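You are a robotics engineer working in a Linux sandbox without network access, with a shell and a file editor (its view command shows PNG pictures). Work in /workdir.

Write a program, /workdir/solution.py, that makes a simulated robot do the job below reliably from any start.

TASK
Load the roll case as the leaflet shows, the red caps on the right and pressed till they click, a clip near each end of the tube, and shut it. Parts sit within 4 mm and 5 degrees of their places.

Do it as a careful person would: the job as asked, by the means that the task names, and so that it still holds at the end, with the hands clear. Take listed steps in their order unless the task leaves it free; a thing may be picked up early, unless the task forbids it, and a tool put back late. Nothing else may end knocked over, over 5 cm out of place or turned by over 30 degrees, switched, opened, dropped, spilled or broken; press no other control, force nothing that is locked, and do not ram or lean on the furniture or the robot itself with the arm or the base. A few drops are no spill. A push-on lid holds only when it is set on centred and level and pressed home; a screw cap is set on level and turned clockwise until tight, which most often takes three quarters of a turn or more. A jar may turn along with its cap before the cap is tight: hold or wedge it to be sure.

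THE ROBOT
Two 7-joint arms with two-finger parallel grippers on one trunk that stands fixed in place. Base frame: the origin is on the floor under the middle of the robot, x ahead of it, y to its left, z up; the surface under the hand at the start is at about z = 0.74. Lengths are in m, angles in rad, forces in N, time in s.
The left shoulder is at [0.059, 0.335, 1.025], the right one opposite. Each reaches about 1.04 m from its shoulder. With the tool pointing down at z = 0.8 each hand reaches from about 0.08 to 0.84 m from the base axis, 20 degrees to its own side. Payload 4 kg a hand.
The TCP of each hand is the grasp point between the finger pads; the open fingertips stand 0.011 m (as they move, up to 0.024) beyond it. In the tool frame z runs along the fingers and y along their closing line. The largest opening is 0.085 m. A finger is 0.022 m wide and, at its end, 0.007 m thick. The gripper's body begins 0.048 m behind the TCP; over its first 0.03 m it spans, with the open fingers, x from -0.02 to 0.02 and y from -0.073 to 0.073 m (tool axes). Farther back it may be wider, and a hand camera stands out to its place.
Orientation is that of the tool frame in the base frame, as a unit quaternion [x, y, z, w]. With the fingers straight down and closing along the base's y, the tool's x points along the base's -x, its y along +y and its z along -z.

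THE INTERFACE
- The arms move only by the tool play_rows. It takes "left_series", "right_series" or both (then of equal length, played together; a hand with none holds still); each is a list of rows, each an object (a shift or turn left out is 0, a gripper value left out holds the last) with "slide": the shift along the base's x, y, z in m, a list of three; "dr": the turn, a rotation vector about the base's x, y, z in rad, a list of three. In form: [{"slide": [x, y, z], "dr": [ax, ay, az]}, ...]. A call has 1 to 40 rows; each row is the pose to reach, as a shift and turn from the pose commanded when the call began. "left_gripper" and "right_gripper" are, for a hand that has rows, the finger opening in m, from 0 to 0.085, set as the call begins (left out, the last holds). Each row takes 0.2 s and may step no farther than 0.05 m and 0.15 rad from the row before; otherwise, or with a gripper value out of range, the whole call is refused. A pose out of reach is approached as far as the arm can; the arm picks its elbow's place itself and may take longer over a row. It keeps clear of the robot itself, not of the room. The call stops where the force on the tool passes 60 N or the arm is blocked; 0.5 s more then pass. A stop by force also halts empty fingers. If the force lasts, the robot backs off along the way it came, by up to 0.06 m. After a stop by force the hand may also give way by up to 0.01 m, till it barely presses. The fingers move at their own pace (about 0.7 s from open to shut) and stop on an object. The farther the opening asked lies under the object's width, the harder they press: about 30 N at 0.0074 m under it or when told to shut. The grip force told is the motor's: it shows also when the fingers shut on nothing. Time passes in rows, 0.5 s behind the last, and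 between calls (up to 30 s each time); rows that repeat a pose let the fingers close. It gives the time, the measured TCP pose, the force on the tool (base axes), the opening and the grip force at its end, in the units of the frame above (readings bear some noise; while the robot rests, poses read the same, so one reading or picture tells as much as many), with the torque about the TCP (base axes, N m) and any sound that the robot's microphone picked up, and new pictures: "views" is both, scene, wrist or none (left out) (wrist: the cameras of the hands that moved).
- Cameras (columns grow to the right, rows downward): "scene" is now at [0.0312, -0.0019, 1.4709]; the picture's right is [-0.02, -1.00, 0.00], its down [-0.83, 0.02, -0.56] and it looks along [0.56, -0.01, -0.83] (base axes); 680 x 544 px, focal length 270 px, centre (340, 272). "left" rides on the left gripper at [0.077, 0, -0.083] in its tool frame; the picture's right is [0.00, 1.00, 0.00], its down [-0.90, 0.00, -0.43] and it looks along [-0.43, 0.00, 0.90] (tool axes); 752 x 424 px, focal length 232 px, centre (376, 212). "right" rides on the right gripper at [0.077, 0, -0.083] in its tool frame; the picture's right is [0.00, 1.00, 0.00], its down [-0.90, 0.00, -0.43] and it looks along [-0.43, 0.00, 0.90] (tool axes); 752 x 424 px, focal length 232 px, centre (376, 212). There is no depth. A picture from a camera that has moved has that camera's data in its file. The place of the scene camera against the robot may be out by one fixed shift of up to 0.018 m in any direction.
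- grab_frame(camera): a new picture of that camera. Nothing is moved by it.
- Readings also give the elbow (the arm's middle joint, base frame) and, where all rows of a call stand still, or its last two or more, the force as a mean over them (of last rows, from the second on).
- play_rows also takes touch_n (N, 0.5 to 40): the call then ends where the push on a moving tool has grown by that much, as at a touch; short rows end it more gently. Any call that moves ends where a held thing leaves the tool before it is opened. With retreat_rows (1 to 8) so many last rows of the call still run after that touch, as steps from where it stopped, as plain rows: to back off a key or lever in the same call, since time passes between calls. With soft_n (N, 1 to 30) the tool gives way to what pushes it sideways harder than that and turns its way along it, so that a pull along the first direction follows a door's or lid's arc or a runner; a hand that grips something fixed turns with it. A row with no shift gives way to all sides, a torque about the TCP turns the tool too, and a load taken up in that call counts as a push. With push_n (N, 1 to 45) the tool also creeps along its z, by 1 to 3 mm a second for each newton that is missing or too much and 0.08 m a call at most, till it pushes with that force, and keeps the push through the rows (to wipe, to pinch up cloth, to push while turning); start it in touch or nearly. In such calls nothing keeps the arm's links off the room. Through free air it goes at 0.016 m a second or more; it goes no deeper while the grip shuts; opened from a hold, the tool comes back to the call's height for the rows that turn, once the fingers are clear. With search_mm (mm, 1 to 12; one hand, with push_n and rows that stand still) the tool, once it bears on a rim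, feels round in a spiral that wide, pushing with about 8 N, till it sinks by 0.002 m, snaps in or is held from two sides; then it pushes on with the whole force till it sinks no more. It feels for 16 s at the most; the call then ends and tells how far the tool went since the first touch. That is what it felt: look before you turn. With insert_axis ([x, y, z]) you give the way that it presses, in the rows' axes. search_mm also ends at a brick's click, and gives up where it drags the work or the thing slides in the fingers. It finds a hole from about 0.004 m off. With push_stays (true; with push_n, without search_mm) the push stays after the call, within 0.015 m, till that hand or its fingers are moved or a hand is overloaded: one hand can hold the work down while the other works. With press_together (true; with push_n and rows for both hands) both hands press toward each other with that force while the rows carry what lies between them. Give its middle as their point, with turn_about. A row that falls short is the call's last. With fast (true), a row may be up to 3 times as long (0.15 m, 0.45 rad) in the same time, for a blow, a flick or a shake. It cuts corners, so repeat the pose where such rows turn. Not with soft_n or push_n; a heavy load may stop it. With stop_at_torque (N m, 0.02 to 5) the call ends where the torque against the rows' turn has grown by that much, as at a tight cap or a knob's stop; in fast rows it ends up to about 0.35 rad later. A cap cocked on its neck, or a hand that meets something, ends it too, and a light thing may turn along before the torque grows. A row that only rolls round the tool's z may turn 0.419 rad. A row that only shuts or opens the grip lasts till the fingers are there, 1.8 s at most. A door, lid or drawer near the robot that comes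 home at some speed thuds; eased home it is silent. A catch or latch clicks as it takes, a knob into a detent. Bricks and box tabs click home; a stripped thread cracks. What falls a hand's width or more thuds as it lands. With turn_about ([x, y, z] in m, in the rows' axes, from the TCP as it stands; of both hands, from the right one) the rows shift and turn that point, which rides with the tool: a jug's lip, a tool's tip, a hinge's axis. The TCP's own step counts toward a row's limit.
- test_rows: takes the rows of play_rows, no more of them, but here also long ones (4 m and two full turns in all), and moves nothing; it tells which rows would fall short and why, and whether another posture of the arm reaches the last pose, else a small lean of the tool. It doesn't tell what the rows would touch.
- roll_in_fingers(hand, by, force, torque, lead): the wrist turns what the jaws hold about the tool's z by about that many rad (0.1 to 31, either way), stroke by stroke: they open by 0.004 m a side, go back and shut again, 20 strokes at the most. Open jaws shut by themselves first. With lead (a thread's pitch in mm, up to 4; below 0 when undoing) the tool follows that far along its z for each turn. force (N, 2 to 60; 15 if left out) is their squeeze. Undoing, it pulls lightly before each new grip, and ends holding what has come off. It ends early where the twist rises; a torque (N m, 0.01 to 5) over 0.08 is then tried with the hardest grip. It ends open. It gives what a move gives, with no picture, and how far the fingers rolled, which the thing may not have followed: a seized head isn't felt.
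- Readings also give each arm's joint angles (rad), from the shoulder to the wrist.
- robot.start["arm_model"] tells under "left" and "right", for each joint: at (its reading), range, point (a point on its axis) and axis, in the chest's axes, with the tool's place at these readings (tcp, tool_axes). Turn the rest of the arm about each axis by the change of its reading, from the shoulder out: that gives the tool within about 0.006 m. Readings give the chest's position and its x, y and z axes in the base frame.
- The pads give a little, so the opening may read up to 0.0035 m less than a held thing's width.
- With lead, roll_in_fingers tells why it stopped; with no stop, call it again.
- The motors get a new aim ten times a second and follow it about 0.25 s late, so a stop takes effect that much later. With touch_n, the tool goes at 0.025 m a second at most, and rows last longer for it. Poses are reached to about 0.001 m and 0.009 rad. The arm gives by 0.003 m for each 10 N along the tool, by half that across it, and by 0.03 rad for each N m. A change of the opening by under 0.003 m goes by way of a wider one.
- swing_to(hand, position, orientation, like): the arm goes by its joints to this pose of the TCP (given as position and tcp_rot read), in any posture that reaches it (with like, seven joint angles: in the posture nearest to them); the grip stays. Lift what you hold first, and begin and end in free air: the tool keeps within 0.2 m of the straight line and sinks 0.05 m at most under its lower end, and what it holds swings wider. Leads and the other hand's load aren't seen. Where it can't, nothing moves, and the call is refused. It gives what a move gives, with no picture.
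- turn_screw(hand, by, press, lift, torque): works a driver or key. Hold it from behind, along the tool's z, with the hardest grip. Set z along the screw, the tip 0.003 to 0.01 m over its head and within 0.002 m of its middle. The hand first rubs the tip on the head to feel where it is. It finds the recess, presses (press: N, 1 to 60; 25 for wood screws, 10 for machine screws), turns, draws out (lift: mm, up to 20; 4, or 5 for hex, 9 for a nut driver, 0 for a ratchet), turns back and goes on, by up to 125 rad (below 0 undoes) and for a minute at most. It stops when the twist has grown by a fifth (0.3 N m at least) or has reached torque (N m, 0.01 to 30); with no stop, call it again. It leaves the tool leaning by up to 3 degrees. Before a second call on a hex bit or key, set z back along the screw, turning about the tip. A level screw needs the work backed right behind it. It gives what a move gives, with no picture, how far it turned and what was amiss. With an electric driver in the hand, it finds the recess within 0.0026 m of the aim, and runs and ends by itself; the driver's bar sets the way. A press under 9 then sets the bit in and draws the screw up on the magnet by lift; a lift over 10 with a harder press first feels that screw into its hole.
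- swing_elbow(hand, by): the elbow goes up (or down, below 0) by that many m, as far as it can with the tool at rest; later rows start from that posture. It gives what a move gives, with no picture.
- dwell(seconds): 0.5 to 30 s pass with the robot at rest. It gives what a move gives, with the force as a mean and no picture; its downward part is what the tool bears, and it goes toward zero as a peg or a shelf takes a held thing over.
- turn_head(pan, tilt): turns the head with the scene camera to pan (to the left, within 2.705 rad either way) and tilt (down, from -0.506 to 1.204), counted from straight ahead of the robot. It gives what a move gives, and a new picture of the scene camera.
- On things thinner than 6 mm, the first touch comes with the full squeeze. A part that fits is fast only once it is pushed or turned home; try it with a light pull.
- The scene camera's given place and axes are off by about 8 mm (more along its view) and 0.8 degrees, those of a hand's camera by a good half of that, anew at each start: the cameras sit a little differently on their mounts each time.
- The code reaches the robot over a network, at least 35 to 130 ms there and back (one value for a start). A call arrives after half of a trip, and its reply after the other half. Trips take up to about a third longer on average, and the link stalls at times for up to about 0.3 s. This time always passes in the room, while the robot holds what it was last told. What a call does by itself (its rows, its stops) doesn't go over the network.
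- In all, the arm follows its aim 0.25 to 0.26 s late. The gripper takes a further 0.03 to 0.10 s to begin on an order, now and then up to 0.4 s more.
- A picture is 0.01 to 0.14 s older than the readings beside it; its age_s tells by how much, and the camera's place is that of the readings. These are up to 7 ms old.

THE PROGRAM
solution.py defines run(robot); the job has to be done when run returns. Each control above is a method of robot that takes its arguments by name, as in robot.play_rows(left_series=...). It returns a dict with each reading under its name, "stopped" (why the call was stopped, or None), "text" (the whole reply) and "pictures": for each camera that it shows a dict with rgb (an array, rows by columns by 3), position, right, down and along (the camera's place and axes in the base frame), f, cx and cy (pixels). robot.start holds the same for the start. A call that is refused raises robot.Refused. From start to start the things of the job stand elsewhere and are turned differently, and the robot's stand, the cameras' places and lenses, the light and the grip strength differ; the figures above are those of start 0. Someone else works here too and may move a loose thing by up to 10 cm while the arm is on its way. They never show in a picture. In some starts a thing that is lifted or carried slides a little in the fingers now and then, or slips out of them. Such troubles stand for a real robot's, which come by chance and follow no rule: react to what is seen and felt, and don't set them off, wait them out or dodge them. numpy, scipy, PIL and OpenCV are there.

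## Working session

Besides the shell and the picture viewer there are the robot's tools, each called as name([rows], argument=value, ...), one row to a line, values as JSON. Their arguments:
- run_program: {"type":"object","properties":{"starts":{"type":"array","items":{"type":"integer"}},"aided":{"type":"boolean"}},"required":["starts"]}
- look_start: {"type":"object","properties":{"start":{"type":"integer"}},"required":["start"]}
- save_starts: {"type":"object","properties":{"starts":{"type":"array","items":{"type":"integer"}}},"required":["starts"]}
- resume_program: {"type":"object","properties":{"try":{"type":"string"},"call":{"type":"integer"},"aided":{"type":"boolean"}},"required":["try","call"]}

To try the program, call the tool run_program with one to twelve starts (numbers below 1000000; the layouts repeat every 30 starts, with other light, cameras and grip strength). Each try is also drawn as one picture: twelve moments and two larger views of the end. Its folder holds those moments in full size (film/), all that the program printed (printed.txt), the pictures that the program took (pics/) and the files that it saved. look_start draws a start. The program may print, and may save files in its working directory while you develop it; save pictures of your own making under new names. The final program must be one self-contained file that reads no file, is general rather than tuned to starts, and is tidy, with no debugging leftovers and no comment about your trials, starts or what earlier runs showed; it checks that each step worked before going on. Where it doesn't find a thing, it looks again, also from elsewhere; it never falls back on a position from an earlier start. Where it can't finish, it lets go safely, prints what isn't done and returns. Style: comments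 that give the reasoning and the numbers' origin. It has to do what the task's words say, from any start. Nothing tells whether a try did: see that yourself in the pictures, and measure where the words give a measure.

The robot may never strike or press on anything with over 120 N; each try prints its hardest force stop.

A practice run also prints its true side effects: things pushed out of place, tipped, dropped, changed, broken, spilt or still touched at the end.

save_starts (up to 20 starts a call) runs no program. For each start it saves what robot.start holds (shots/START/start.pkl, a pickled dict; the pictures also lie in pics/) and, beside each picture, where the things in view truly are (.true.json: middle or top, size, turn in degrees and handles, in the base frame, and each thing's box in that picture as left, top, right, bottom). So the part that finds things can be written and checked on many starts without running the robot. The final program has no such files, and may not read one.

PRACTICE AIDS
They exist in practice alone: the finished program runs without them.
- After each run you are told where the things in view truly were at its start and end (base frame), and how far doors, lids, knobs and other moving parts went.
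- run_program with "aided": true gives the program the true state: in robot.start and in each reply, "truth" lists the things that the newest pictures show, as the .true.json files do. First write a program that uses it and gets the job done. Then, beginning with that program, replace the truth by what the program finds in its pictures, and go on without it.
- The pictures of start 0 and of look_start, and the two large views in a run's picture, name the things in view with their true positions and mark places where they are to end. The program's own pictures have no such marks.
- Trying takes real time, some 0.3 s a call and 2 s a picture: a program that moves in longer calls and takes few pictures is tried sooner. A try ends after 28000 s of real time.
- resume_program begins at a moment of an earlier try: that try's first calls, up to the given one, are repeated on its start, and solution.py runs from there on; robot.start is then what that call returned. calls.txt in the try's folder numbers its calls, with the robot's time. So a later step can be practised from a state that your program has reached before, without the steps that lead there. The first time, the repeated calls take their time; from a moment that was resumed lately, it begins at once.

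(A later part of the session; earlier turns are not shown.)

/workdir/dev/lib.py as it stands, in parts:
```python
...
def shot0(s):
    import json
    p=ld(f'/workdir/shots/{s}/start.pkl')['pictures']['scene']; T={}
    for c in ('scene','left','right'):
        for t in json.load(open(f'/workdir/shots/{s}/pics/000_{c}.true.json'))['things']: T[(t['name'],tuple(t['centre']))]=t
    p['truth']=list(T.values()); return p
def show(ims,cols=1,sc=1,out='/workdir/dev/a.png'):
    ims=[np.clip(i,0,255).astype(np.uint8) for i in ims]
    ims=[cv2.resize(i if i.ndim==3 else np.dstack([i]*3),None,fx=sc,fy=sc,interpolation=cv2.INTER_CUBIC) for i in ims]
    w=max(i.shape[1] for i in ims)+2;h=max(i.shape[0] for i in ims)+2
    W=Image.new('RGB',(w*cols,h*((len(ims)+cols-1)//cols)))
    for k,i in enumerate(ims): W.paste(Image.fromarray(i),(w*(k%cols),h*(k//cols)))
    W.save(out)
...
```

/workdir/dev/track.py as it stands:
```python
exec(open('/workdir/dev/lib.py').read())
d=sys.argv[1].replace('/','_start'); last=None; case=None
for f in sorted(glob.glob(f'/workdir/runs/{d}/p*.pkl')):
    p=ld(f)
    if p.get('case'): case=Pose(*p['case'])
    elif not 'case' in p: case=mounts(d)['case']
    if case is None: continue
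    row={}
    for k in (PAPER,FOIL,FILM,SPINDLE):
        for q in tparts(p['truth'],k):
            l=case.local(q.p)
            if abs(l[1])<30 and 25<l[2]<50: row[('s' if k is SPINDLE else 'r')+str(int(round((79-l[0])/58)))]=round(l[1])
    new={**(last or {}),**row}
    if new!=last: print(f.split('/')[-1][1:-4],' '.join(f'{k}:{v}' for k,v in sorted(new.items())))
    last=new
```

```bash
cd /workdir; cat src/e_job.py
```

```text
# ---------------------------------------------------------------- the job

class Job:
    def __init__(self, robot):
        reading = dict(robot.start)
        self.left, self.right = Hand(robot, "left", reading), Hand(robot, "right", reading)
        self.sight = Sight(robot, self.left, self.right)

    @property
    def case(self):
        return self.sight.case

    def in_case(self, x, y, z, axis, lean, depth):
        """Tool pose across the case's y axis, with the point `depth` beyond the TCP at x, y, z."""
        return placing(Z * depth, self.case.at(x, y, z), across(axis * self.case.R[:, 1], axis * -lean))

    # ------------------------------------------------------------ picking up

    def take(self, hand, part, pose, opening, confirm=True):
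        """Close on a part from the hover in front of it. A slight early touch is put up with."""
        hand.go(pose.back(30), grip=opening)
        hand.settle()
        if confirm:
            self.sight.confirm(hand, part)
        if not hand.go(pose, touch=4):
            short = norm(hand.pose.p - pose.p)
            hand.go(hand.aim.back(2))
            if short > 9:
                raise Trouble(f"the fingers met something above the {part.kind.name}")
        hand.grip(0)
        if abs(hand.gap - part.kind.width) > 3.5:
            hand.grip(opening)
            raise Trouble(f"the fingers missed the {part.kind.name}")
        return part.gripped(hand.pose)

    def pick_rod(self, hand, kind):
        """Pick a roll or the tube at its middle, a spindle next to its head. Gives it in tool axes."""
        finder, part = self.sight.rod(kind)
        if finder is not hand:
            finder.park()
        depth = 11 if kind.width > 20 else 15
        shift = 30 - kind.length / 2 if kind is SPINDLE else 0
        grasps = [placing(Z * depth, part.p + part.axis * shift, across(axis, lean))
                  for lean in (0, 12, -12, 24, -24, 32, -32, 40, -40)
                  for axis in ([part.axis] if kind is SPINDLE else [part.toward(-X).axis, part.toward(X).axis])]
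        hover, pose = hand.choose([pose.back(130), pose] for pose in grasps if hand.stretch(pose) < 215)
        hand.travel(hand.rise(), hover, grip=85)
        held = self.take(hand, part.toward(pose.R[:, 0]), pose, kind.width + (22 if kind.width > 20 else 13))
        hand.go(hand.aim.back(30), hand.aim.back(30).moved(Z * 90))
        return held

    def pick_fitting(self, hand, kind):
        """Pick a cap or a clip where the fingers have most room. Gives it in tool axes.
        A cap is taken by a leaning hand, which then clears the table with the cap level."""
        part, picture = self.sight.fitting(hand, kind)
        opening = kind.width + 11
        if abs(part.axis[2]) < 0.5:
            grasps = [placing(Z * 16, part.p, across(part.axis * way)) for way in (1, -1)]
        else:
            grasps = [placing(Z * (FINGER - (0 if kind is CAP else 3)), part.p, spin(Z * yaw * hand.sign) @ spin(Y * -lean) @ DOWN)
                      for yaw in range(-20, 290, 10) for lean in ((22,) if kind is CAP else (0, 15))]

        def cost(pose):
            lean_and_yaw = hand.split(pose.R)
            return (max(clutter(picture, part, pose), 0.05) * 500 + max(0, hand.stretch(pose) - 170) / 2
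                    + abs(lean_and_yaw[3] * hand.sign - 90) / 25 + norm(lean_and_yaw[:3]))

        grasps = sorted((pose for pose in grasps if self.sight.clear_of_case(pose, opening)), key=cost)
        hover, pose = hand.choose([pose.back(90), pose] for pose in grasps)
        hand.travel(hover)
        held = self.take(hand, part, pose, opening)
        hand.go(hand.aim.moved(Z * 90))
        return held

    # ------------------------------------------------------------ rolls and spindles

    def show(self, held):
        """The left hand holds a rod before the lid, for the right camera to see how it sits.
        The rod's end is kept near the robot's middle, where the right arm has room to look."""
        end = np.clip(-85 - self.case.p[1], -90, 40)
        pose = carrying(held, self.case.at(15, end + held.kind.length / 2, 170), -self.case.R[:, 1], 0)
        if held.kind is SPINDLE:            # its tip is swung clear of the lid before it is carried over
            turned = self.left.drawn_in(Pose(self.left.aim.p, pose.R))
            self.left.travel(turned, pose.moved(-70 * self.case.R[:, 0]))
        self.left.travel(pose)
        held, _ = self.sight.held_rod(self.left, self.right, held)
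        self.right.park()
        return held

    def lay_roll(self, kind, x):
        hand = self.left
        held = self.show(self.pick_rod(hand, kind))
        # No finger fits between the back roll and the back wall: that roll is set on the
        # front slope of its cradle by a leaning hand, and rolls home.
        x, z, lean = (x - 10, CRADLE_Z + 6, 35) if x > 50 else (x, CRADLE_Z, 15)

        def above(height):
            return carrying(held, self.case.at(x, 0, z + height), -self.case.R[:, 1], lean)

        hand.go(above(70))
        hand.settle()
        hand.go(above(-1), touch=3)
        if norm(hand.pose.p - above(0).p) > 7:
            raise Trouble(f"the {kind.name} did not go down into its cradle")
        hand.grip(kind.width + 8)
        hand.go(hand.aim.back(70))
        hand.park()

    def take_roll(self, roll, x):
        """The right hand grips a roll in its lane. Gives the tool pose for a place of the roll."""
        hand = self.right
        lean = 52 if x > 50 else 25
        pose = self.in_case(x - 1, -35, CRADLE_Z, 1, lean, 16)
        hand.travel(pose.back(80), grip=46)
        held = Part(roll.kind, vec(self.take(hand, roll, pose, 46, confirm=False).p[0], 0, 16), X)
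        return lambda y, z: carrying(held, self.case.at(x, y, z), self.case.R[:, 1], -lean)

    def thread_spindle(self, kind, x):
        left, right = self.left, self.right
        roll, _ = self.sight.laid(kind, x, CRADLE_Z)
        right.park()
        held = self.show(self.pick_rod(left, SPINDLE))

        def feed(depth, lean):
            # The core leaves 8 mm of play. It is used to keep the head high and near at first,
            # clear of the roll tray and the leaflet's stand.
            slope = min(5, math.degrees(5.5 / max(depth, 1)))
            axis = self.case.R @ spin(Z * slope * (x > 50) * 0.8) @ spin(X * slope) @ -Y
            return carrying(held, self.case.at(x, WALL, 57) + axis * (depth - SPINDLE.length / 2), axis, lean)

        depths = (12, 30, 60, 90, 140, 220, held.end()[0] - 20)
        way = left.choose([feed(-10, lean).moved(Z * 60 - X * 20), feed(-10, lean)] + [feed(d, lean) for d in depths]
                          for lean in ((25, 35, 15) if x > 50 else (15, 25, 0)))
        left.travel(*way[:2])
        roll_at = self.take_roll(roll, x)
        # Lifted this far, the core's bottom leads the tip over the right slot's bottom.
        right.go(roll_at(0, 55), step=10)
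        right.settle()
        left.settle(about=held.end(), within=1.5)
        if not left.go(*way[2:], touch=8):
            raise Trouble("the spindle did not slide through the roll")
        left.grip(28)
        left.go(left.aim.back(45))

        def behind(y, z):
            return self.in_case(x, y + 11, z, -1, max(0, x / 4), 18)

        left.go(behind(WALL + 65, 95), behind(WALL + 65, 59), grip=8)
        if not left.go(behind(WALL + 30, 56), behind(WALL + HEAD + 3, 50), touch=8):
            raise Trouble("the spindle did not pass the right wall")
        # Pressing the cap on will push the spindle, and the roll with it, some 3 mm to the left.
        right.go(roll_at(-2.5, CRADLE_Z + 1.5), step=6)
        left.go(behind(WALL + HEAD - 2, 47), touch=3)
        left.go(left.aim.moved(self.case.R @ vec(0, 10, 0)), left.rise())
        right.grip(46)
        right.go(right.aim.back(80))
        right.park()
        left.park()

    def centre_roll(self, kind, x):
        for _ in range(3):
            roll, _ = self.sight.laid(kind, x, CRADLE_Z + 1)
            if abs(self.case.local(roll.p)[1]) < 2:
                return
            roll_at = self.take_roll(roll, x)
            self.right.go(roll_at(0, CRADLE_Z + 2), step=3)
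            self.right.settle(within=0.6)
            self.right.grip(46)
            self.right.go(self.right.aim.back(80))
        raise Trouble(f"the {kind.name} is not in the middle")

    # ------------------------------------------------------------ caps

    def press_cap(self, x):
        left, right = self.left, self.right
        held = self.pick_fitting(right, CAP)

        def cap_at(short, lean):
            return carrying(held, self.case.at(x, -WALL - 11 - short, SLOT_Z), self.case.R[:, 1], lean)

        way = right.choose([cap_at(70, lean).moved(Z * 110), cap_at(28, lean).moved(Z * 60), cap_at(24, lean), cap_at(-4, lean)]
                           for lean in (0, -15, -30, 15))
        right.travel(*way[:2])
        right.go(way[2])
        left.travel(self.in_case(x, WALL + HEAD + 25, 190, -1, max(0, x / 4), 18), grip=8)
        left.go(self.in_case(x, WALL + HEAD + 25, 47, -1, max(0, x / 4), 18), grip=8)
        left.go(self.in_case(x, WALL + HEAD + 9, 47, -1, max(0, x / 4), 18), touch=2.5)
        right.settle(about=held.p)
        self.sight.look(right)
        right.heard = ""
        right.go(way[3], touch=14)
        for _ in range(3):
            if "snap" not in right.heard and norm(right.force) < 20:
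                right.go(right.aim.moved(self.case.R[:, 1] * 2.5), hold=1)
        if "snap" not in right.heard:
            raise Trouble("the cap did not click")
        left.go(left.aim.moved(self.case.R @ vec(0, 15, 0)))
        right.grip(36)
        right.go(right.aim.back(50))
        left.park()
        right.park()

    # ------------------------------------------------------------ the tube and its clips

    def fit_tube(self):
        left, right = self.left, self.right
        tube = self.pick_rod(right, TUBE)
        axis = self.case.R[:, 1]
        # The tube's left end is held near the robot's middle, some 0.5 m out: room for both arms.
        station = self.case.at(np.clip(480 - self.case.p[0], -110, 20), np.clip(-140 - self.case.p[1], -190, -110), 185)
        for side in (1, -1):
            right.travel(carrying(tube, station - axis * 190, axis * side, 0))
            clip = self.pick_fitting(left, CLIP)
            left.go(left.rise())
            right.travel(carrying(tube, station, axis * side, 0))
            tube, _ = self.sight.held_rod(right, left, tube)
            part = tube.out_of(right.pose).toward(axis)

            def clip_at(y, lean):
                return carrying(clip, part.p + part.axis * y, -part.axis, lean)

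            way = left.choose([clip_at(240, lean).moved(Z * 40), clip_at(175, lean), clip_at(158, lean), clip_at(CLIP_Y, lean)]
                              for lean in (0, 30, -30))
            left.travel(left.aim.moved(axis * 120), *way[:2])
            left.settle(about=clip.p, within=0.6)
            self.sight.look(left)
            if not left.go(way[2], touch=4, step=5):
                raise Trouble("the clip did not go on")
            left.go(way[3], step=15)
            left.settle(about=clip.p)
            left.grip(34)
            left.go(left.aim.moved(part.axis * 90))
            tube, picture = self.sight.held_rod(right, left, tube)
            left.park()

        def above(height):
            return carrying(tube, self.case.at(POCKET_X, 0, POCKET_Z + height), -self.case.R[:, 1], 0)

        right.travel(above(60))
        right.go(above(28))
        right.settle()
        right.go(above(-1), touch=3)
        right.grip(24)
        right.go(right.aim.back(80))
        self.sight.laid(TUBE, POCKET_X, POCKET_Z)
        right.park()

    # ------------------------------------------------------------ the lid

    def shut_lid(self):
        """The lid's edge rides loosely between the fingers: the far one tips it over the top,
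        the near one lets it down."""
        def edge(hand, y, angle, offset, reach=15):
            lean = 32 + 16 * (1 - angle / LID_OPEN)
            point = HINGE + Y * y + spin(Y * angle) @ (-X * LID)
            pose = self.in_case(*point, -hand.sign, lean, 22 - reach)
            return pose.moved(self.case.R @ spin(Y * -lean) @ X * offset)

        def way(hand, y):
            arc = ((112, -12), (104, -21), (96, -21), (88, -16), (75, 0), (60, 10), (45, 16), (30, 16), (15, 16), (6, 16), (1, 16))
            return ([edge(hand, y, 112, -12, -45)] + [edge(hand, y, *spot) for spot in arc]
                    + [edge(hand, y, 0, 16, -25)])

        hand, y = min(((hand, y) for hand in (self.left, self.right) for y in range(-120, 121, 30)),
                      key=lambda c: max(c[0].stretch(pose) for pose in way(*c)) + abs(c[1]) / 5)
        poses = way(hand, y)
        hand.grip(45)
        hand.heard = ""
        hand.travel(poses[0])
        hand.go(poses[1], touch=4)
        hand.go(*poses[2:-3], step=12)
        hand.go(*poses[-3:], step=5)
        hand.park()
        if "click" not in hand.heard:
            raise Trouble("the lid did not click shut")

    # ------------------------------------------------------------ the whole

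    def withdraw(self):
        """Put back what the hands hold, the way it came, and take them aside."""
        for hand in (self.left, self.right):
            if hand.trail and hand.gap > 5:
                way, hand.trail = hand.trail[::-1], []
                hand.go(*way[:-3], step=48)
                hand.go(*way[-3:], touch=4)
            hand.grip(min(85, hand.gap + 9))
            if hand.aim.p[2] < TABLE + 150:
                hand.go(hand.aim.back(50))
            hand.park()

    def attempt(self, step, *arguments):
        for tries_left in (2, 1, 0):
            try:
                return step(*arguments)
            except Trouble as trouble:
                print(f"{trouble}; trying again" if tries_left else trouble)
                self.withdraw()
        raise Trouble("three tries failed")

    def run(self):
        self.left.park()
        self.right.park()
        self.attempt(self.sight.survey)
        for kind, x in LANES:
            self.attempt(self.lay_roll, kind, x)
            self.attempt(self.thread_spindle, kind, x)
        for _, x in LANES:
            self.attempt(self.press_cap, x)
        for kind, x in LANES:
            self.attempt(self.centre_roll, kind, x)
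        self.right.park()
        self.attempt(self.fit_tube)
        self.attempt(self.shut_lid)


def run(robot):
    Job(robot).run()
```

```bash
cd /workdir; cat src/d3_rods.py src/d4_fittings.py src/z_dev.py
```

```text
# ---------------------------------------------------------------- finding rods

def spot_rods(picture, kind, centre, reach, turn=90, toward=X):
    """Level rods of about this kind's size that are lighter than the ground on both sides,
    with their middles within reach of the centre and at its height. The clearest comes first."""
    inner, outer = round(kind.width / 6 - 1), round(kind.width / 3.2 + 2)
    ss, ts = steps(reach + 150, 5), steps(reach + 40, 2)
    peaks = []
    for angle in steps(turn, 2):
        axis = spin(Z * angle) @ toward
        points = grid(centre, axis, np.cross(Z, axis), ss, ts)
        red = cv2.blur(picture.colours(points)[..., 0], (3, 1))     # both trays are darkest in red
        on = np.minimum(np.roll(red, inner, 1), np.roll(red, -inner, 1))
        beside = np.maximum(np.roll(red, outer, 1), np.roll(red, -outer, 1))
        ridge = np.maximum(1 - beside / (on + 1), -0.2) * picture.shows(points)
        score = cv2.blur(ridge, (1, round(kind.length / 10) * 2 - 1)) * (np.hypot(*np.ix_(ss, ts)) < reach)
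        for i, j in np.argwhere((score > 0.15) & (score == cv2.dilate(score, np.ones((41, 9))))):
            peaks.append(Part(kind, points[i, j], axis, score[i, j]))
    rods = []
    for rod in sorted(peaks, key=lambda rod: -rod.score):
        if all(norm(np.cross(rod.p - other.p, other.axis)) > kind.width + 12 or norm(rod.p - other.p) > 250
               for other in rods):
            rods.append(rod)
    return rods


def facing(picture, rod):
    """Unit vectors square to a rod: toward the camera, and across the line of sight."""
    side = unit(np.cross(rod.axis, rod.p - picture.eye.p))
    return np.cross(rod.axis, side), side


def fit_sides(picture, rod, plane, span, reach, pivot=None):
    """The rod, shifted and turned within a plane (given by its normal) till both of its
    outlines lie on edges. Only the stretch `span` along it is looked at. At the pivot,
    where fingers hold it, it cannot be far off."""
    front, side = facing(picture, rod)
    radius = rod.kind.width / 2
    half = round(2 * radius / math.sqrt(1 - (radius / ((picture.eye.p - rod.p) @ front)) ** 2))
    ss, ts = np.arange(*span, 2.0), steps(half / 2 + reach + 3, 0.5)
    points = grid(rod.p, rod.axis, side, ss, ts)
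    slope = cv2.GaussianBlur(np.gradient(picture.colours(points), axis=1), (0, 0), 1, sigmaY=1.5)
    # The root lets a faint edge all along count for more than a bright gleam here and there.
    edge = np.sqrt(np.minimum(np.linalg.norm(slope, axis=2), 30)) * picture.shows(points)
    pair = np.sqrt(edge[:, :-2 * half] * edge[:, 2 * half:])
    seen = pair[:, pair.shape[1] // 2] > 0
    if seen.sum() < 15:
        raise Trouble(f"the {rod.kind.name} is not in sight")
    ss, pair, shifts = ss[seen], pair[seen], steps(reach, 0.5)
    share = np.linspace(0, 1, len(ss))
    columns = 2 * (shifts[:, None, None] * (1 - share) + shifts[None, :, None] * share + reach + 3)
    fit = ndimage.map_coordinates(pair, np.broadcast_arrays(np.arange(len(ss)), columns), order=1).mean(2)
    if pivot is not None:
        share = (pivot - ss[0]) / (ss[-1] - ss[0])
        fit -= np.maximum(abs(shifts[:, None] * (1 - share) + shifts * share) - 3, 0) / 10
    i, j = np.unravel_index(fit.argmax(), fit.shape)
    ends = []
    for s, t in ((ss[0], peak(fit[:, j], shifts)), (ss[-1], peak(fit[i], shifts))):
        ray = rod.p + rod.axis * s + side * t - picture.eye.p
        ends.append(picture.eye.p + ray * ((rod.p - picture.eye.p) @ plane) / (ray @ plane))
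    axis = unit(ends[1] - ends[0])
    return Part(rod.kind, ends[0] - axis * ss[0], axis, fit[i, j])


def skin(picture, rod, ss, arc):
    """Points on the rod's surface within `arc` degrees of the line that faces the camera."""
    front, side = facing(picture, rod)
    angles = np.radians(steps(arc, 10))
    ring = rod.kind.width / 2 * (np.outer(np.cos(angles), front) + np.outer(np.sin(angles), side))
    return rod.p + np.outer(ss, rod.axis)[:, None] + ring


def fit_ends(picture, rod, marks, reach):
    """The rod, shifted along itself till edges cross it at the marks (mm from its middle)."""
    shifts, fits = steps(reach, 0.5), []
    for mark in marks:
        points = skin(picture, rod, mark + shifts, 40)
        step = np.gradient(picture.colours(points).mean(1), axis=0) * picture.shows(points).all(1)[:, None]
        fits.append(np.sqrt(np.linalg.norm(ndimage.gaussian_filter1d(step, 2, axis=0), axis=1)))
    joint = np.prod([ndimage.maximum_filter1d(fit, 7) + fit / 10 for fit in fits], axis=0)
    near = abs(shifts - shifts[joint.argmax()]) <= 3
    shift = np.mean([peak(fit[near], shifts[near]) for fit in fits])
    return Part(rod.kind, rod.p + rod.axis * shift, rod.axis, min(fit[near].max() for fit in fits))


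def tell_apart(picture, rod):
    """The rod with its ends fitted. A thin one is the tube or a spindle, whose bright shaft is
    32 mm longer; the spindle's axis is made to point from its broad head to its tip."""
    if rod.kind.width > 20:
        return fit_ends(picture, rod, (-150, 150), 25)
    tube = fit_ends(picture, Part(TUBE, rod.p, rod.axis), (-155, 155), 35)
    shaft = fit_ends(picture, rod, (-171, 171), 35)
    if tube.score > shaft.score:
        return tube
    axis = shaft.toward(X).axis
    return Part(SPINDLE, shaft.p - axis * HEAD / 2, axis, shaft.score)


def sort_rolls(rods, pictures):
    """Give the rolls their kinds. The parchment is tan. The foil mirrors the dark tray, and is
    darker than the film; the film is loaded last, so a lone white roll is the film."""
    def colour(rod):
        return np.mean([picture.colours(skin(picture, rod, steps(110, 4), 70)).mean((0, 1)) for picture in pictures], 0)

    rolls = sorted((rod for rod in rods if rod.kind.width > 20), key=lambda rod: -colour(rod)[0])
    whites = [FILM, FOIL]
    for rod in rolls:
        red, _, blue = colour(rod)
        rod.kind = PAPER if blue < 0.65 * red else whites.pop(0) if whites else None
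    return rods


# ---------------------------------------------------------------- finding caps and clips

def tint(kind, rgb):
    """How red (for a cap) or blue (for a clip) a colour is, whatever its brightness.
    Counting blue with red keeps out the tan of the parchment and of the fittings' tray."""
    red, green, blue = np.moveaxis(rgb, -1, 0)
    return (red + blue - 2 * green if kind is CAP else 3 * (blue - red)) / (red + green + blue + 90)


def spot_fittings(picture, kind, centre, reach):
    """Small patches of this kind's colour on the level of the centre, the clearest first."""
    points = grid(centre, X, Y, steps(reach, 2), steps(reach, 2))
    colour, seen = tint(kind, picture.colours(points)), picture.shows(points)
    colour = cv2.GaussianBlur(colour, (0, 0), 2.5 if kind is CLIP else 2)
    ground = np.maximum(cv2.morphologyEx(colour, cv2.MORPH_OPEN, np.ones((25, 25))), np.median(colour[seen]))
    score = (colour - ground) * seen
    parts = []
    for i, j in np.argwhere((score > 0.06) & (score == cv2.dilate(score, np.ones((11, 11))))):
        near = np.s_[max(i - 8, 0):i + 9, max(j - 8, 0):j + 9]
        parts.append(Part(kind, points[near][score[near] > score[i, j] / 2].mean(0), -Z, score[i, j]))
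    return sorted(parts, key=lambda part: -part.score)


def outline(picture, part):
    """48 pixels spread evenly round a part's silhouette, and the outward directions there."""
    front, side = facing(picture, part)
    angles = np.radians(np.arange(0, 360, 10))
    ring = part.kind.width / 2 * (np.outer(np.cos(angles), front) + np.outer(np.sin(angles), side))
    hull = cv2.convexHull(picture.pixels([part.end(1) + ring, part.end(-1) + ring]).reshape(-1, 2).astype(np.float32))
    hull = np.vstack([hull[:, 0], hull[0]])
    run = np.append(0, np.cumsum(np.hypot(*np.diff(hull, axis=0).T)))
    pixels = np.column_stack([np.interp(np.arange(48) / 48 * run[-1], run, c) for c in hull.T])
    along = np.roll(pixels, -1, 0) - np.roll(pixels, 1, 0)
    return pixels, along[:, ::-1] * (1, -1) / np.hypot(*along.T)[:, None]


def match_outline(picture, part, reach):
    """Slide a part's silhouette over the picture, by up to reach (mm), to where it has edges all
    round and the part's colour within. Gives the part there, at the same height."""
    pixels, outward = outline(picture, part)
    shifts = steps(reach * picture.f / picture.eye.local(part.p)[2], 0.5)
    slides = grid(0, vec(1, 0), vec(0, 1), shifts, shifts).reshape(-1, 1, 2)
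    inner, outer = (cv2.remap(picture.rgb, (pixels + slides + outward * d).astype(np.float32), None, cv2.INTER_LINEAR)
                    for d in (-1.2, 1.2))
    edge = np.sqrt(np.minimum(np.linalg.norm(inner - outer, axis=2), 90)) / 10
    fit = (edge + np.clip(tint(part.kind, inner) - tint(part.kind, outer), -0.2, 0.2) * 2).mean(1).reshape(len(shifts), -1)
    i, j = np.unravel_index(fit.argmax(), fit.shape)
    pixel = picture.pixels(part.p) + (peak(fit[:, j], shifts), peak(fit[i], shifts))
    return Part(part.kind, picture.spot(pixel, part.p[2]), part.axis, fit[i, j])


def fit_fitting(pictures, part, reach):
    """The part moved to where it fits all pictures."""
    for limit in (reach, 3):
        seen = [match_outline(picture, part, limit) for picture in pictures]
        part = Part(part.kind, meeting(pictures, [q.p for q in seen]), part.axis, min(q.score for q in seen))
    return part


def clutter(picture, part, pose):
    """How much is in the way of the open fingers: the edges in their footprints, seen from above."""
    ahead = unit(np.cross(pose.R[:, 1], -Z))
    foot = vec(*pose.at(0, 0, FINGER)[:2], TABLE + 9)
    near = part.kind.width / 2 + 3
    worst = 0.0
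    for side in (1, -1):
        patch = picture.colours(grid(foot, ahead, pose.R[:, 1] * side, steps(15), np.arange(near, near + 14)))
        patch = np.log(cv2.GaussianBlur(patch, (0, 0), 0.8) + 20)
        worst = max(worst, np.percentile(np.linalg.norm(np.gradient(patch, axis=(0, 1)), axis=(0, 3)), 95))
    return worst


# ======== development only
import pickle, builtins, sys, traceback
LOGF = open('log.txt', 'w')
ST = {'n': 0, 'all': [], 'job': None}
np.set_printoptions(precision=1, suppress=True, linewidth=200)
def print(*a):
    builtins.print('!!', *a, file=LOGF, flush=True); builtins.print(*a)
def log(*a):
    builtins.print(*a, file=LOGF, flush=True)
def tparts(kind):
    out = []
    for t in ST['all']:
        if t['name'] == kind.name:
            a = spin(Z * (t['yaw'] + 90)) @ spin(Y * (t['tilt'] - 90)) @ X
            out.append(Part(kind, 1000 * np.array(t['centre']), a if kind.length > 100 or t['tilt'] > 45 else -Z))
    return out
def err(part):
    c = tparts(part.kind)
    return (part.p - min(c, key=lambda q: norm(q.p - part.p)).p) if c else np.full(3, np.nan)
class Spy:
    def __init__(self, robot):
        self.r, self.start, self.Refused, self.calls = robot, robot.start, robot.Refused, 0
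    def __getattr__(self, name):
        def call(**k):
            self.calls += 1
            try:
                reply = getattr(self.r, name)(**k)
            except self.Refused as e:
                log('REFUSED', name, str(e)[:200]); raise
            job = ST['job']
            if reply.get('truth'): ST['all'] = reply['truth']
            if name in ('grab_frame', 'turn_head'):
                cam = k.get('camera', 'scene'); ST['n'] += 1
                f = sys._getframe(1); names = []
                while f and len(names) < 4: names.append(f.f_code.co_name); f = f.f_back
                tag = [n for n in names if n not in ('look', 'view', 'overviews')][0].replace('_', '')
                p = dict(reply['pictures'][cam]); p.update(truth=reply.get('truth') or [], cam=cam, tag=tag, case=job.case and (job.case.p, job.case.R),
                    tools={h.side: (h.pose.p, h.pose.R, h.gap) for h in (job.left, job.right)}, head_error=job.sight.head_error,
                    mount={'left': job.left.mount, 'right': job.right.mount, 'scene': np.zeros(6)}[cam])
                pickle.dump(p, open(f"p{ST['n']:03d}_{cam}_{tag}.pkl", 'wb')); log(f"  pic {ST['n']} {cam} {tag}")
            elif name == 'test_rows':
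                for s in ('left', 'right'):
                    if reply.get(s + " hand would fall short"): log('   test', s, reply[s + " hand would fall short"][:140])
            else:
                s = k.get('hand') or ('left' if 'left_series' in k else 'right'); hand = getattr(job, s)
                P = Pose(1000 * np.array(reply[s + '_position']), Rotation.from_quat(reply[s + '_tcp_rot']).as_matrix())
                ex = [l[:150] for l in reply['text'].split('\n') if not l.startswith(('time_s', 'left_', 'right_', 'chest', 'head pan')) and 'joints allow' not in l]
                near = ''
                if hand.trail and reply.get('truth'):
                    c = [(norm((P.local(1000 * np.array(t['centre'])) - [0, 0, 15]) * [0.1, 1, 1]), i, t) for i, t in enumerate(reply['truth']) if 'tray' not in t['name'] and 'case' not in t['name']]
                    if c: t = min(c)[2]; near = f" HOLD {t['name'][-8:]} {P.local(1000 * np.array(t['centre']))} t{t['tilt']}"
                log(f"{s[0]} #{self.calls} {name if name != 'play_rows' else ''} {reply['time_s']:.1f} {P.p.round()} F{reply[s + '_ft_force']} g{1000 * reply[s + '_finger_gap']:.1f} q{np.round(reply[s + '_joint angles'], 1).tolist()}{near}", *ex)
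            return reply
        return call
def wrap(cls, name, after=None, before=False):
    old = getattr(cls, name)
    def new(self, *a, **k):
        if before: log('STEP', name, *[getattr(x, 'name', x) for x in a], '#', ST['spy'].calls)
        r = old(self, *a, **k)
        if after: after(self, r, *a)
        return r
    new.__name__ = name
    setattr(cls, name, new)
def a_survey(s, r):
    t = [t for t in ST['all'] if t['name'] == 'roll case']
    log('SEE case', s.case.p, round(heading(s.case.R[:, 0]), 2), t and (t[0]['centre'], t[0]['yaw'] + 90), s.left.mount, s.right.mount, s.head_error)
wrap(Sight, 'survey', a_survey)
wrap(Sight, 'rod', lambda s, r, kind: log('SEE rod', kind.name, r[1].p, 'err', err(r[1]), round(r[1].score, 1)))
wrap(Sight, 'held_rod', lambda s, r, h, o, held: log('SEE held', held.kind.name, held.p, r[0].p, 'tilt', round(math.degrees(r[0].axis[2]), 1), 'err', err(r[0].out_of(h.pose)) @ h.pose.R))
wrap(Sight, 'laid', lambda s, r, kind, x, z: log('SEE laid', kind.name, s.case.local(r[0].p), 'err', err(r[0]) @ s.case.R, round(r[0].score, 1)))
wrap(Sight, 'fitting', lambda s, r, h, kind: log('SEE fitting', kind.name, r[0].p, r[0].axis, 'err', err(r[0]), round(r[0].score, 2)))
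for n in ('lay_roll', 'thread_spindle', 'press_cap', 'centre_roll', 'fit_tube', 'shut_lid', 'withdraw'):
    wrap(Job, n, before=True)
_init = Job.__init__
def init(self, robot):
    _init(self, robot); ST['job'] = self
Job.__init__ = init
_run = run
def run(robot):
    ST['spy'] = Spy(robot)
    try:
        _run(ST['spy'])
    except Exception:
        print(traceback.format_exc()[-700:])
    for k in (PAPER, FOIL, FILM, SPINDLE, CAP, TUBE, CLIP):
        if ST['all']: log('AT', k.name, [ST['job'].case.local(q.p).round(1).tolist() for q in tparts(k)])
```

```bash
cd /workdir; cat dev/lib.py dev/m.py dev/brief.sh dev/t14.py; ls runs | tail -20; ls dev
```

```text
import pickle,glob,sys,os,time
for f in ('a_base','b_parts','d1_picture','d2_case','d3_rods','d4_fittings','d5_sight'):
    if os.path.exists(f'/workdir/src/{f}.py'): exec(compile(open(f'/workdir/src/{f}.py').read(),f,'exec'))
from PIL import Image
Z6=np.zeros(6)
def ld(f): return pickle.load(open(f,'rb'))
def files(run,tag): return sorted(glob.glob(f'/workdir/runs/{run}/p*_{tag}.pkl'))
def tcase(truth):
    t=[t for t in truth if t['name']=='roll case'][0]
    return Pose(vec(1000*t['centre'][0],1000*t['centre'][1],TABLE),spin(Z*(t['yaw']+90)))
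def tparts(truth,kind):
    out=[]
    for t in truth:
        if t['name']==kind.name:
            a=spin(Z*(t['yaw']+90))@spin(Y*(t['tilt']-90))@X
            out.append(Part(kind,1000*np.array(t['centre']),a if kind.length>100 or t['tilt']>45 else -Z))
    return out
def shot0(s):
    import json
    p=ld(f'/workdir/shots/{s}/start.pkl')['pictures']['scene']; T={}
    for c in ('scene','left','right'):
        for t in json.load(open(f'/workdir/shots/{s}/pics/000_{c}.true.json'))['things']: T[(t['name'],tuple(t['centre']))]=t
    p['truth']=list(T.values()); return p
def show(ims,cols=1,sc=1,out='/workdir/dev/a.png'):
    ims=[np.clip(i,0,255).astype(np.uint8) for i in ims]
    ims=[cv2.resize(i if i.ndim==3 else np.dstack([i]*3),None,fx=sc,fy=sc,interpolation=cv2.INTER_CUBIC) for i in ims]
    w=max(i.shape[1] for i in ims)+2;h=max(i.shape[0] for i in ims)+2
    W=Image.new('RGB',(w*cols,h*((len(ims)+cols-1)//cols)))
    for k,i in enumerate(ims): W.paste(Image.fromarray(i),(w*(k%cols),h*(k//cols)))
    W.save(out)
np.set_printoptions(precision=2,suppress=True,linewidth=170)
_M={}
def mounts(run):
    if run not in _M:
        t=tcase(ld(files(run,'scene_survey')[0])['truth']); views=[]
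        for side in ('right','left'):
            v=[]
            for f in files(run,side+'_cal'):
                pic=Picture(ld(f),Z6)
                try: L=find_letters(pic,find_print(pic,t,30,4))
                except Trouble: continue
                if len(L)>=5: v.append((pic,L))
            views.append(v)
        c,m,e=adjust(t,views); _M[run]={'right':m[0],'left':m[1],'case':c,'scene':Z6}
    return _M[run]
def pic_of(f):
    p=ld(f); run=f.split('/')[-2]; pic=Picture(p,mounts(run)[p['cam']]); pic.truth=p['truth']; pic.cam=p['cam']
    pic.tools={k:Pose(v[0],v[1]) for k,v in p['tools'].items()}; pic.gaps={k:v[2] for k,v in p['tools'].items()}; pic.name=run[-1]+':'+f.split('/')[-1][1:4]; return pic
RUNS=['021_start0','020_start1']+[f'023_start{k}' for k in range(2,8)]
def npic(f):
    p=ld(f); pic=Picture(p,p['mount']); pic.truth=p['truth']; pic.cam=p['cam']; pic.case=p['case'] and Pose(*p['case'])
    if p['cam']=='scene': pic.correct(np.append(p['head_error']@pic.given.R,np.zeros(3)))
    pic.tools={k:Pose(v[0],v[1]) for k,v in p['tools'].items()}; pic.gaps={k:v[2] for k,v in p['tools'].items()}; pic.name=f.split('/')[-2].replace('_start','/')+':'+f.split('/')[-1][1:4]; return pic
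def pn(run,n): return npic(glob.glob(f'/workdir/runs/{run.replace("/","_start")}/p{n:03d}_*.pkl')[0])
import sys,pickle,glob
from PIL import Image
# m.py scale cols run:n[:crop] ...
sc,cols=float(sys.argv[1]),int(sys.argv[2]);ims=[]
for a in sys.argv[3:]:
    a=a.split(':');f=glob.glob(f'/workdir/runs/{a[0].replace("/","_start")}/p{int(a[1]):03d}_*.pkl')[0]
    im=Image.fromarray(pickle.load(open(f,'rb'))['rgb'])
    if len(a)>2: im=im.crop([int(v) for v in a[2].split(',')])
    ims.append(im.resize((int(im.width*sc),int(im.height*sc)),Image.LANCZOS))
w=max(i.width for i in ims);h=max(i.height for i in ims)
W=Image.new('RGB',(w*cols,h*((len(ims)+cols-1)//cols)))
for k,i in enumerate(ims): W.paste(i,(w*(k%cols),h*(k//cols)))
W.save('/workdir/dev/a.png')
#!/bin/bash
# brief.sh NNN [pattern] [width]
for d in /workdir/runs/$1_start*; do echo "== $d"; grep -hE "${2:-^!!|REFUSED|Error|heard: [^s]|left the|slid}" $d/log.txt | cut -c1-${3:-200}; done
exec(open('/workdir/dev/lib.py').read())
def lidp(r,y,off=0): return HINGE+Y*y+spin(Y*LID_OPEN)@vec(-r,0,off)
segs=[]
for y in (162,-162):
    segs+=[((-108,y,68),(-50,y,68)),((-24,y,68),(8,y,68)),((34,y,68),(66,y,68)),((92,y,68),(108,y,68)),((-108,y,0),(-108,y,68)),(lidp(0,y),lidp(226,y)),((-108,y,0),(108,y,0))]
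segs+=[((-108,-157,35),(-108,157,35)),((-108,-162,0),(-108,162,0)),(lidp(226,-162),lidp(226,162)),((103,-157,68),(103,157,68))]
ims=[]
for pic,crop,sc in ((pn('026/2',2),(0,0,752,330),2),(pn('026/2',60),(0,0,752,330),2),(pn('026/2',55),(180,90,430,330),3),(pic_of(files('023_start3','left_cal')[1]),(150,0,520,360),2)):
    c=getattr(pic,'case',None) or mounts('023_start3')['case']
    if pic.name.endswith('002'): c=pn('026/2',60).case; pic.correct(pn('026/2',60).__dict__ and ld(glob.glob('/workdir/runs/026_start2/p060*')[0])['mount'])
    im=cv2.resize(pic.rgb,None,fx=sc,fy=sc,interpolation=cv2.INTER_CUBIC)
    for a,b in segs:
        for u,v in (pic.pixels(c.world(np.linspace(a,b,int(norm(np.subtract(a,b))/5)+2)))+.5)*sc-.5:
            if 0<=u<im.shape[1]-1 and 0<=v<im.shape[0]-1: im[round(v),round(u)]=(255,255,0)
    ims.append(im[crop[1]*sc:crop[3]*sc,crop[0]*sc:crop[2]*sc])
show([ims[0],ims[1],np.hstack(ims[2:])],1)
021_start3
022_start2
022_start3
023_start2
023_start3
023_start4
023_start5
023_start6
023_start7
024_start38
024_start39
024_start40
024_start41
024_start42
024_start43
024_start44
024_start45
025_start6
026_start2
026_start6
__pycache__
a.png
b.png
ba0.py
base.py
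brief.sh
cal0.pkl
carry.py
geo.py
kin.py
leaflet.png
lib.py
m.py
moved.py
sheet0.png
sheet1.png
sheet2.png
sheet3.png
sheet4.png
sum.py
sum.txt
t.py
t10.py
t11.py
t12.py
t13.py
t14.py
t2.py
t3.py
t4.py
t5.py
t6.py
t7.py
t8.py
t9.py
t_ba.py
t_ba2.py
t_case.py
t_rod.py
track.py
up.py
xb.py
```

View /workdir/dev/leaflet.png

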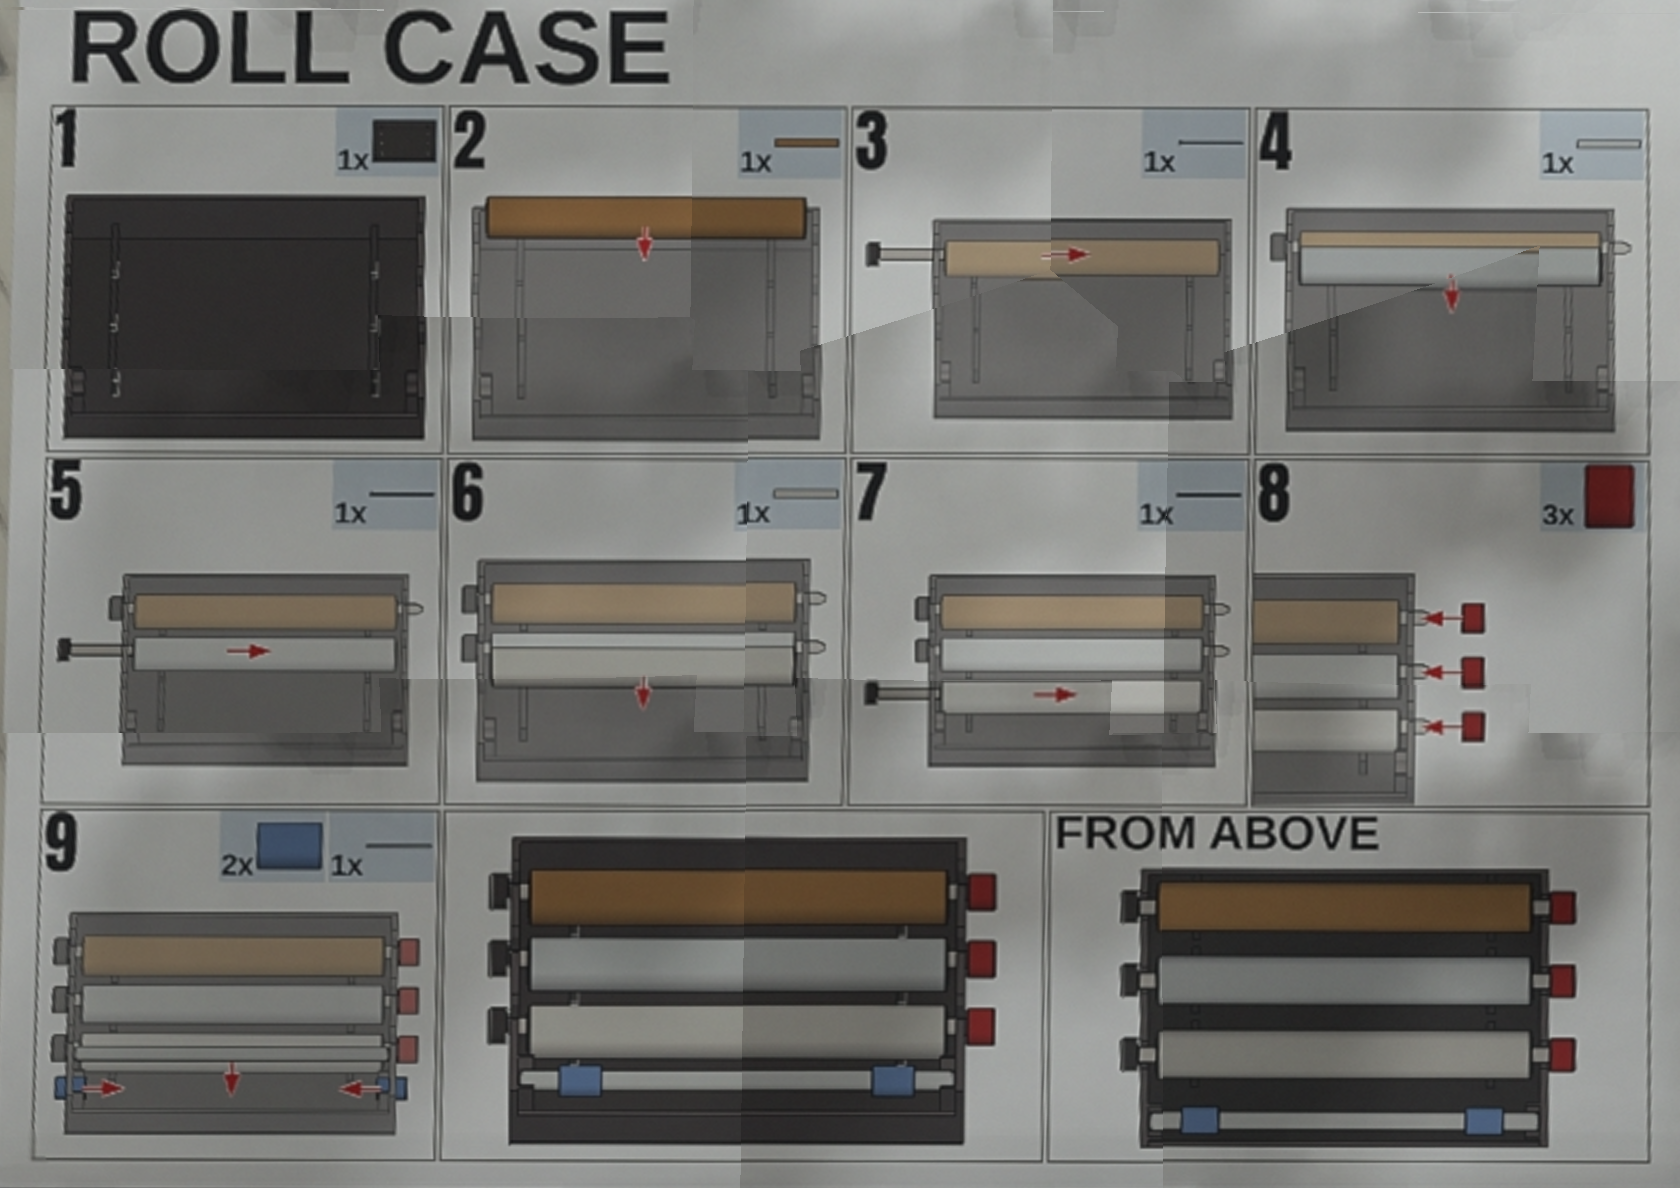

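```bash
cd /workdir; cat > dev/t15.py <<'E'
exec(open('/workdir/dev/lib.py').read())
ims=[shot0(s)['rgb'][60:400,120:560] for s in (1,4,8,11,14,17,20,23,26,28,29,5)]
show(ims,4,1)
E
python dev/t15.py; python dev/track.py 026/2 | tail -30; grep -E "^STEP|SEE laid" runs/026_start2/log.txt | cut -c1-120
```

```text
002_right_viewsofprint 
017_right_laid r0:0
023_scene_rod r0:-2 s0:-2
028_right_laid r0:-2 r1:-1 s0:-2
034_scene_rod r0:-4 r1:-2 s0:-2 s1:-2
039_right_laid r0:-3 r1:-2 r2:1 s0:-2 s1:-2
045_scene_fitting r0:-4 r1:-2 r2:-4 s0:-2 s1:-2 s2:-3
049_right_presscap r0:-3 r1:-2 r2:-4 s0:-2 s1:-2 s2:-3
050_scene_fitting r0:-1 r1:-2 r2:-4 s0:1 s1:-2 s2:-3
055_scene_fitting r0:-2 r1:1 r2:-4 s0:1 s1:1 s2:-3
060_right_laid r0:-3 r1:1 r2:-2 s0:1 s1:1 s2:1
061_right_laid r0:-4 r1:-1 r2:-3 s0:1 s1:1 s2:1
062_right_laid r0:-4 r1:-4 r2:-5 s0:1 s1:0 s2:0
STEP lay_roll parchment roll 79.0 # 63
STEP thread_spindle parchment roll 79.0 # 110
SEE laid parchment roll [78.1  0.4 36. ] err [0.6 0.4 0. ] 4.2
STEP lay_roll aluminium foil roll 21.0 # 191
STEP thread_spindle aluminium foil roll 21.0 # 236
SEE laid aluminium foil roll [20.6 -0.7 36. ] err [1.1 0.6 0. ] 4.4
STEP lay_roll clear film roll -37.0 # 315
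STEP thread_spindle clear film roll -37.0 # 359
SEE laid clear film roll [-35.6   0.9  36. ] err [1.  0.4 0. ] 5.7
STEP press_cap 79.0 # 442
STEP press_cap 21.0 # 486
STEP press_cap -37.0 # 531
STEP centre_roll parchment roll 79.0 # 574
SEE laid parchment roll [78.3 -2.3 37. ] err [-0.3  0.7  1. ] 4.5
STEP withdraw # 591
STEP centre_roll parchment roll 79.0 # 598
SEE laid parchment roll [78.6 -4.  37. ] err [-0.1 -0.1  1. ] 4.5
STEP withdraw # 614
STEP centre_roll parchment roll 79.0 # 621
SEE laid parchment roll [78.6 -3.4 37. ] err [-0.1  0.5  1. ] 4.8
STEP withdraw # 637
```

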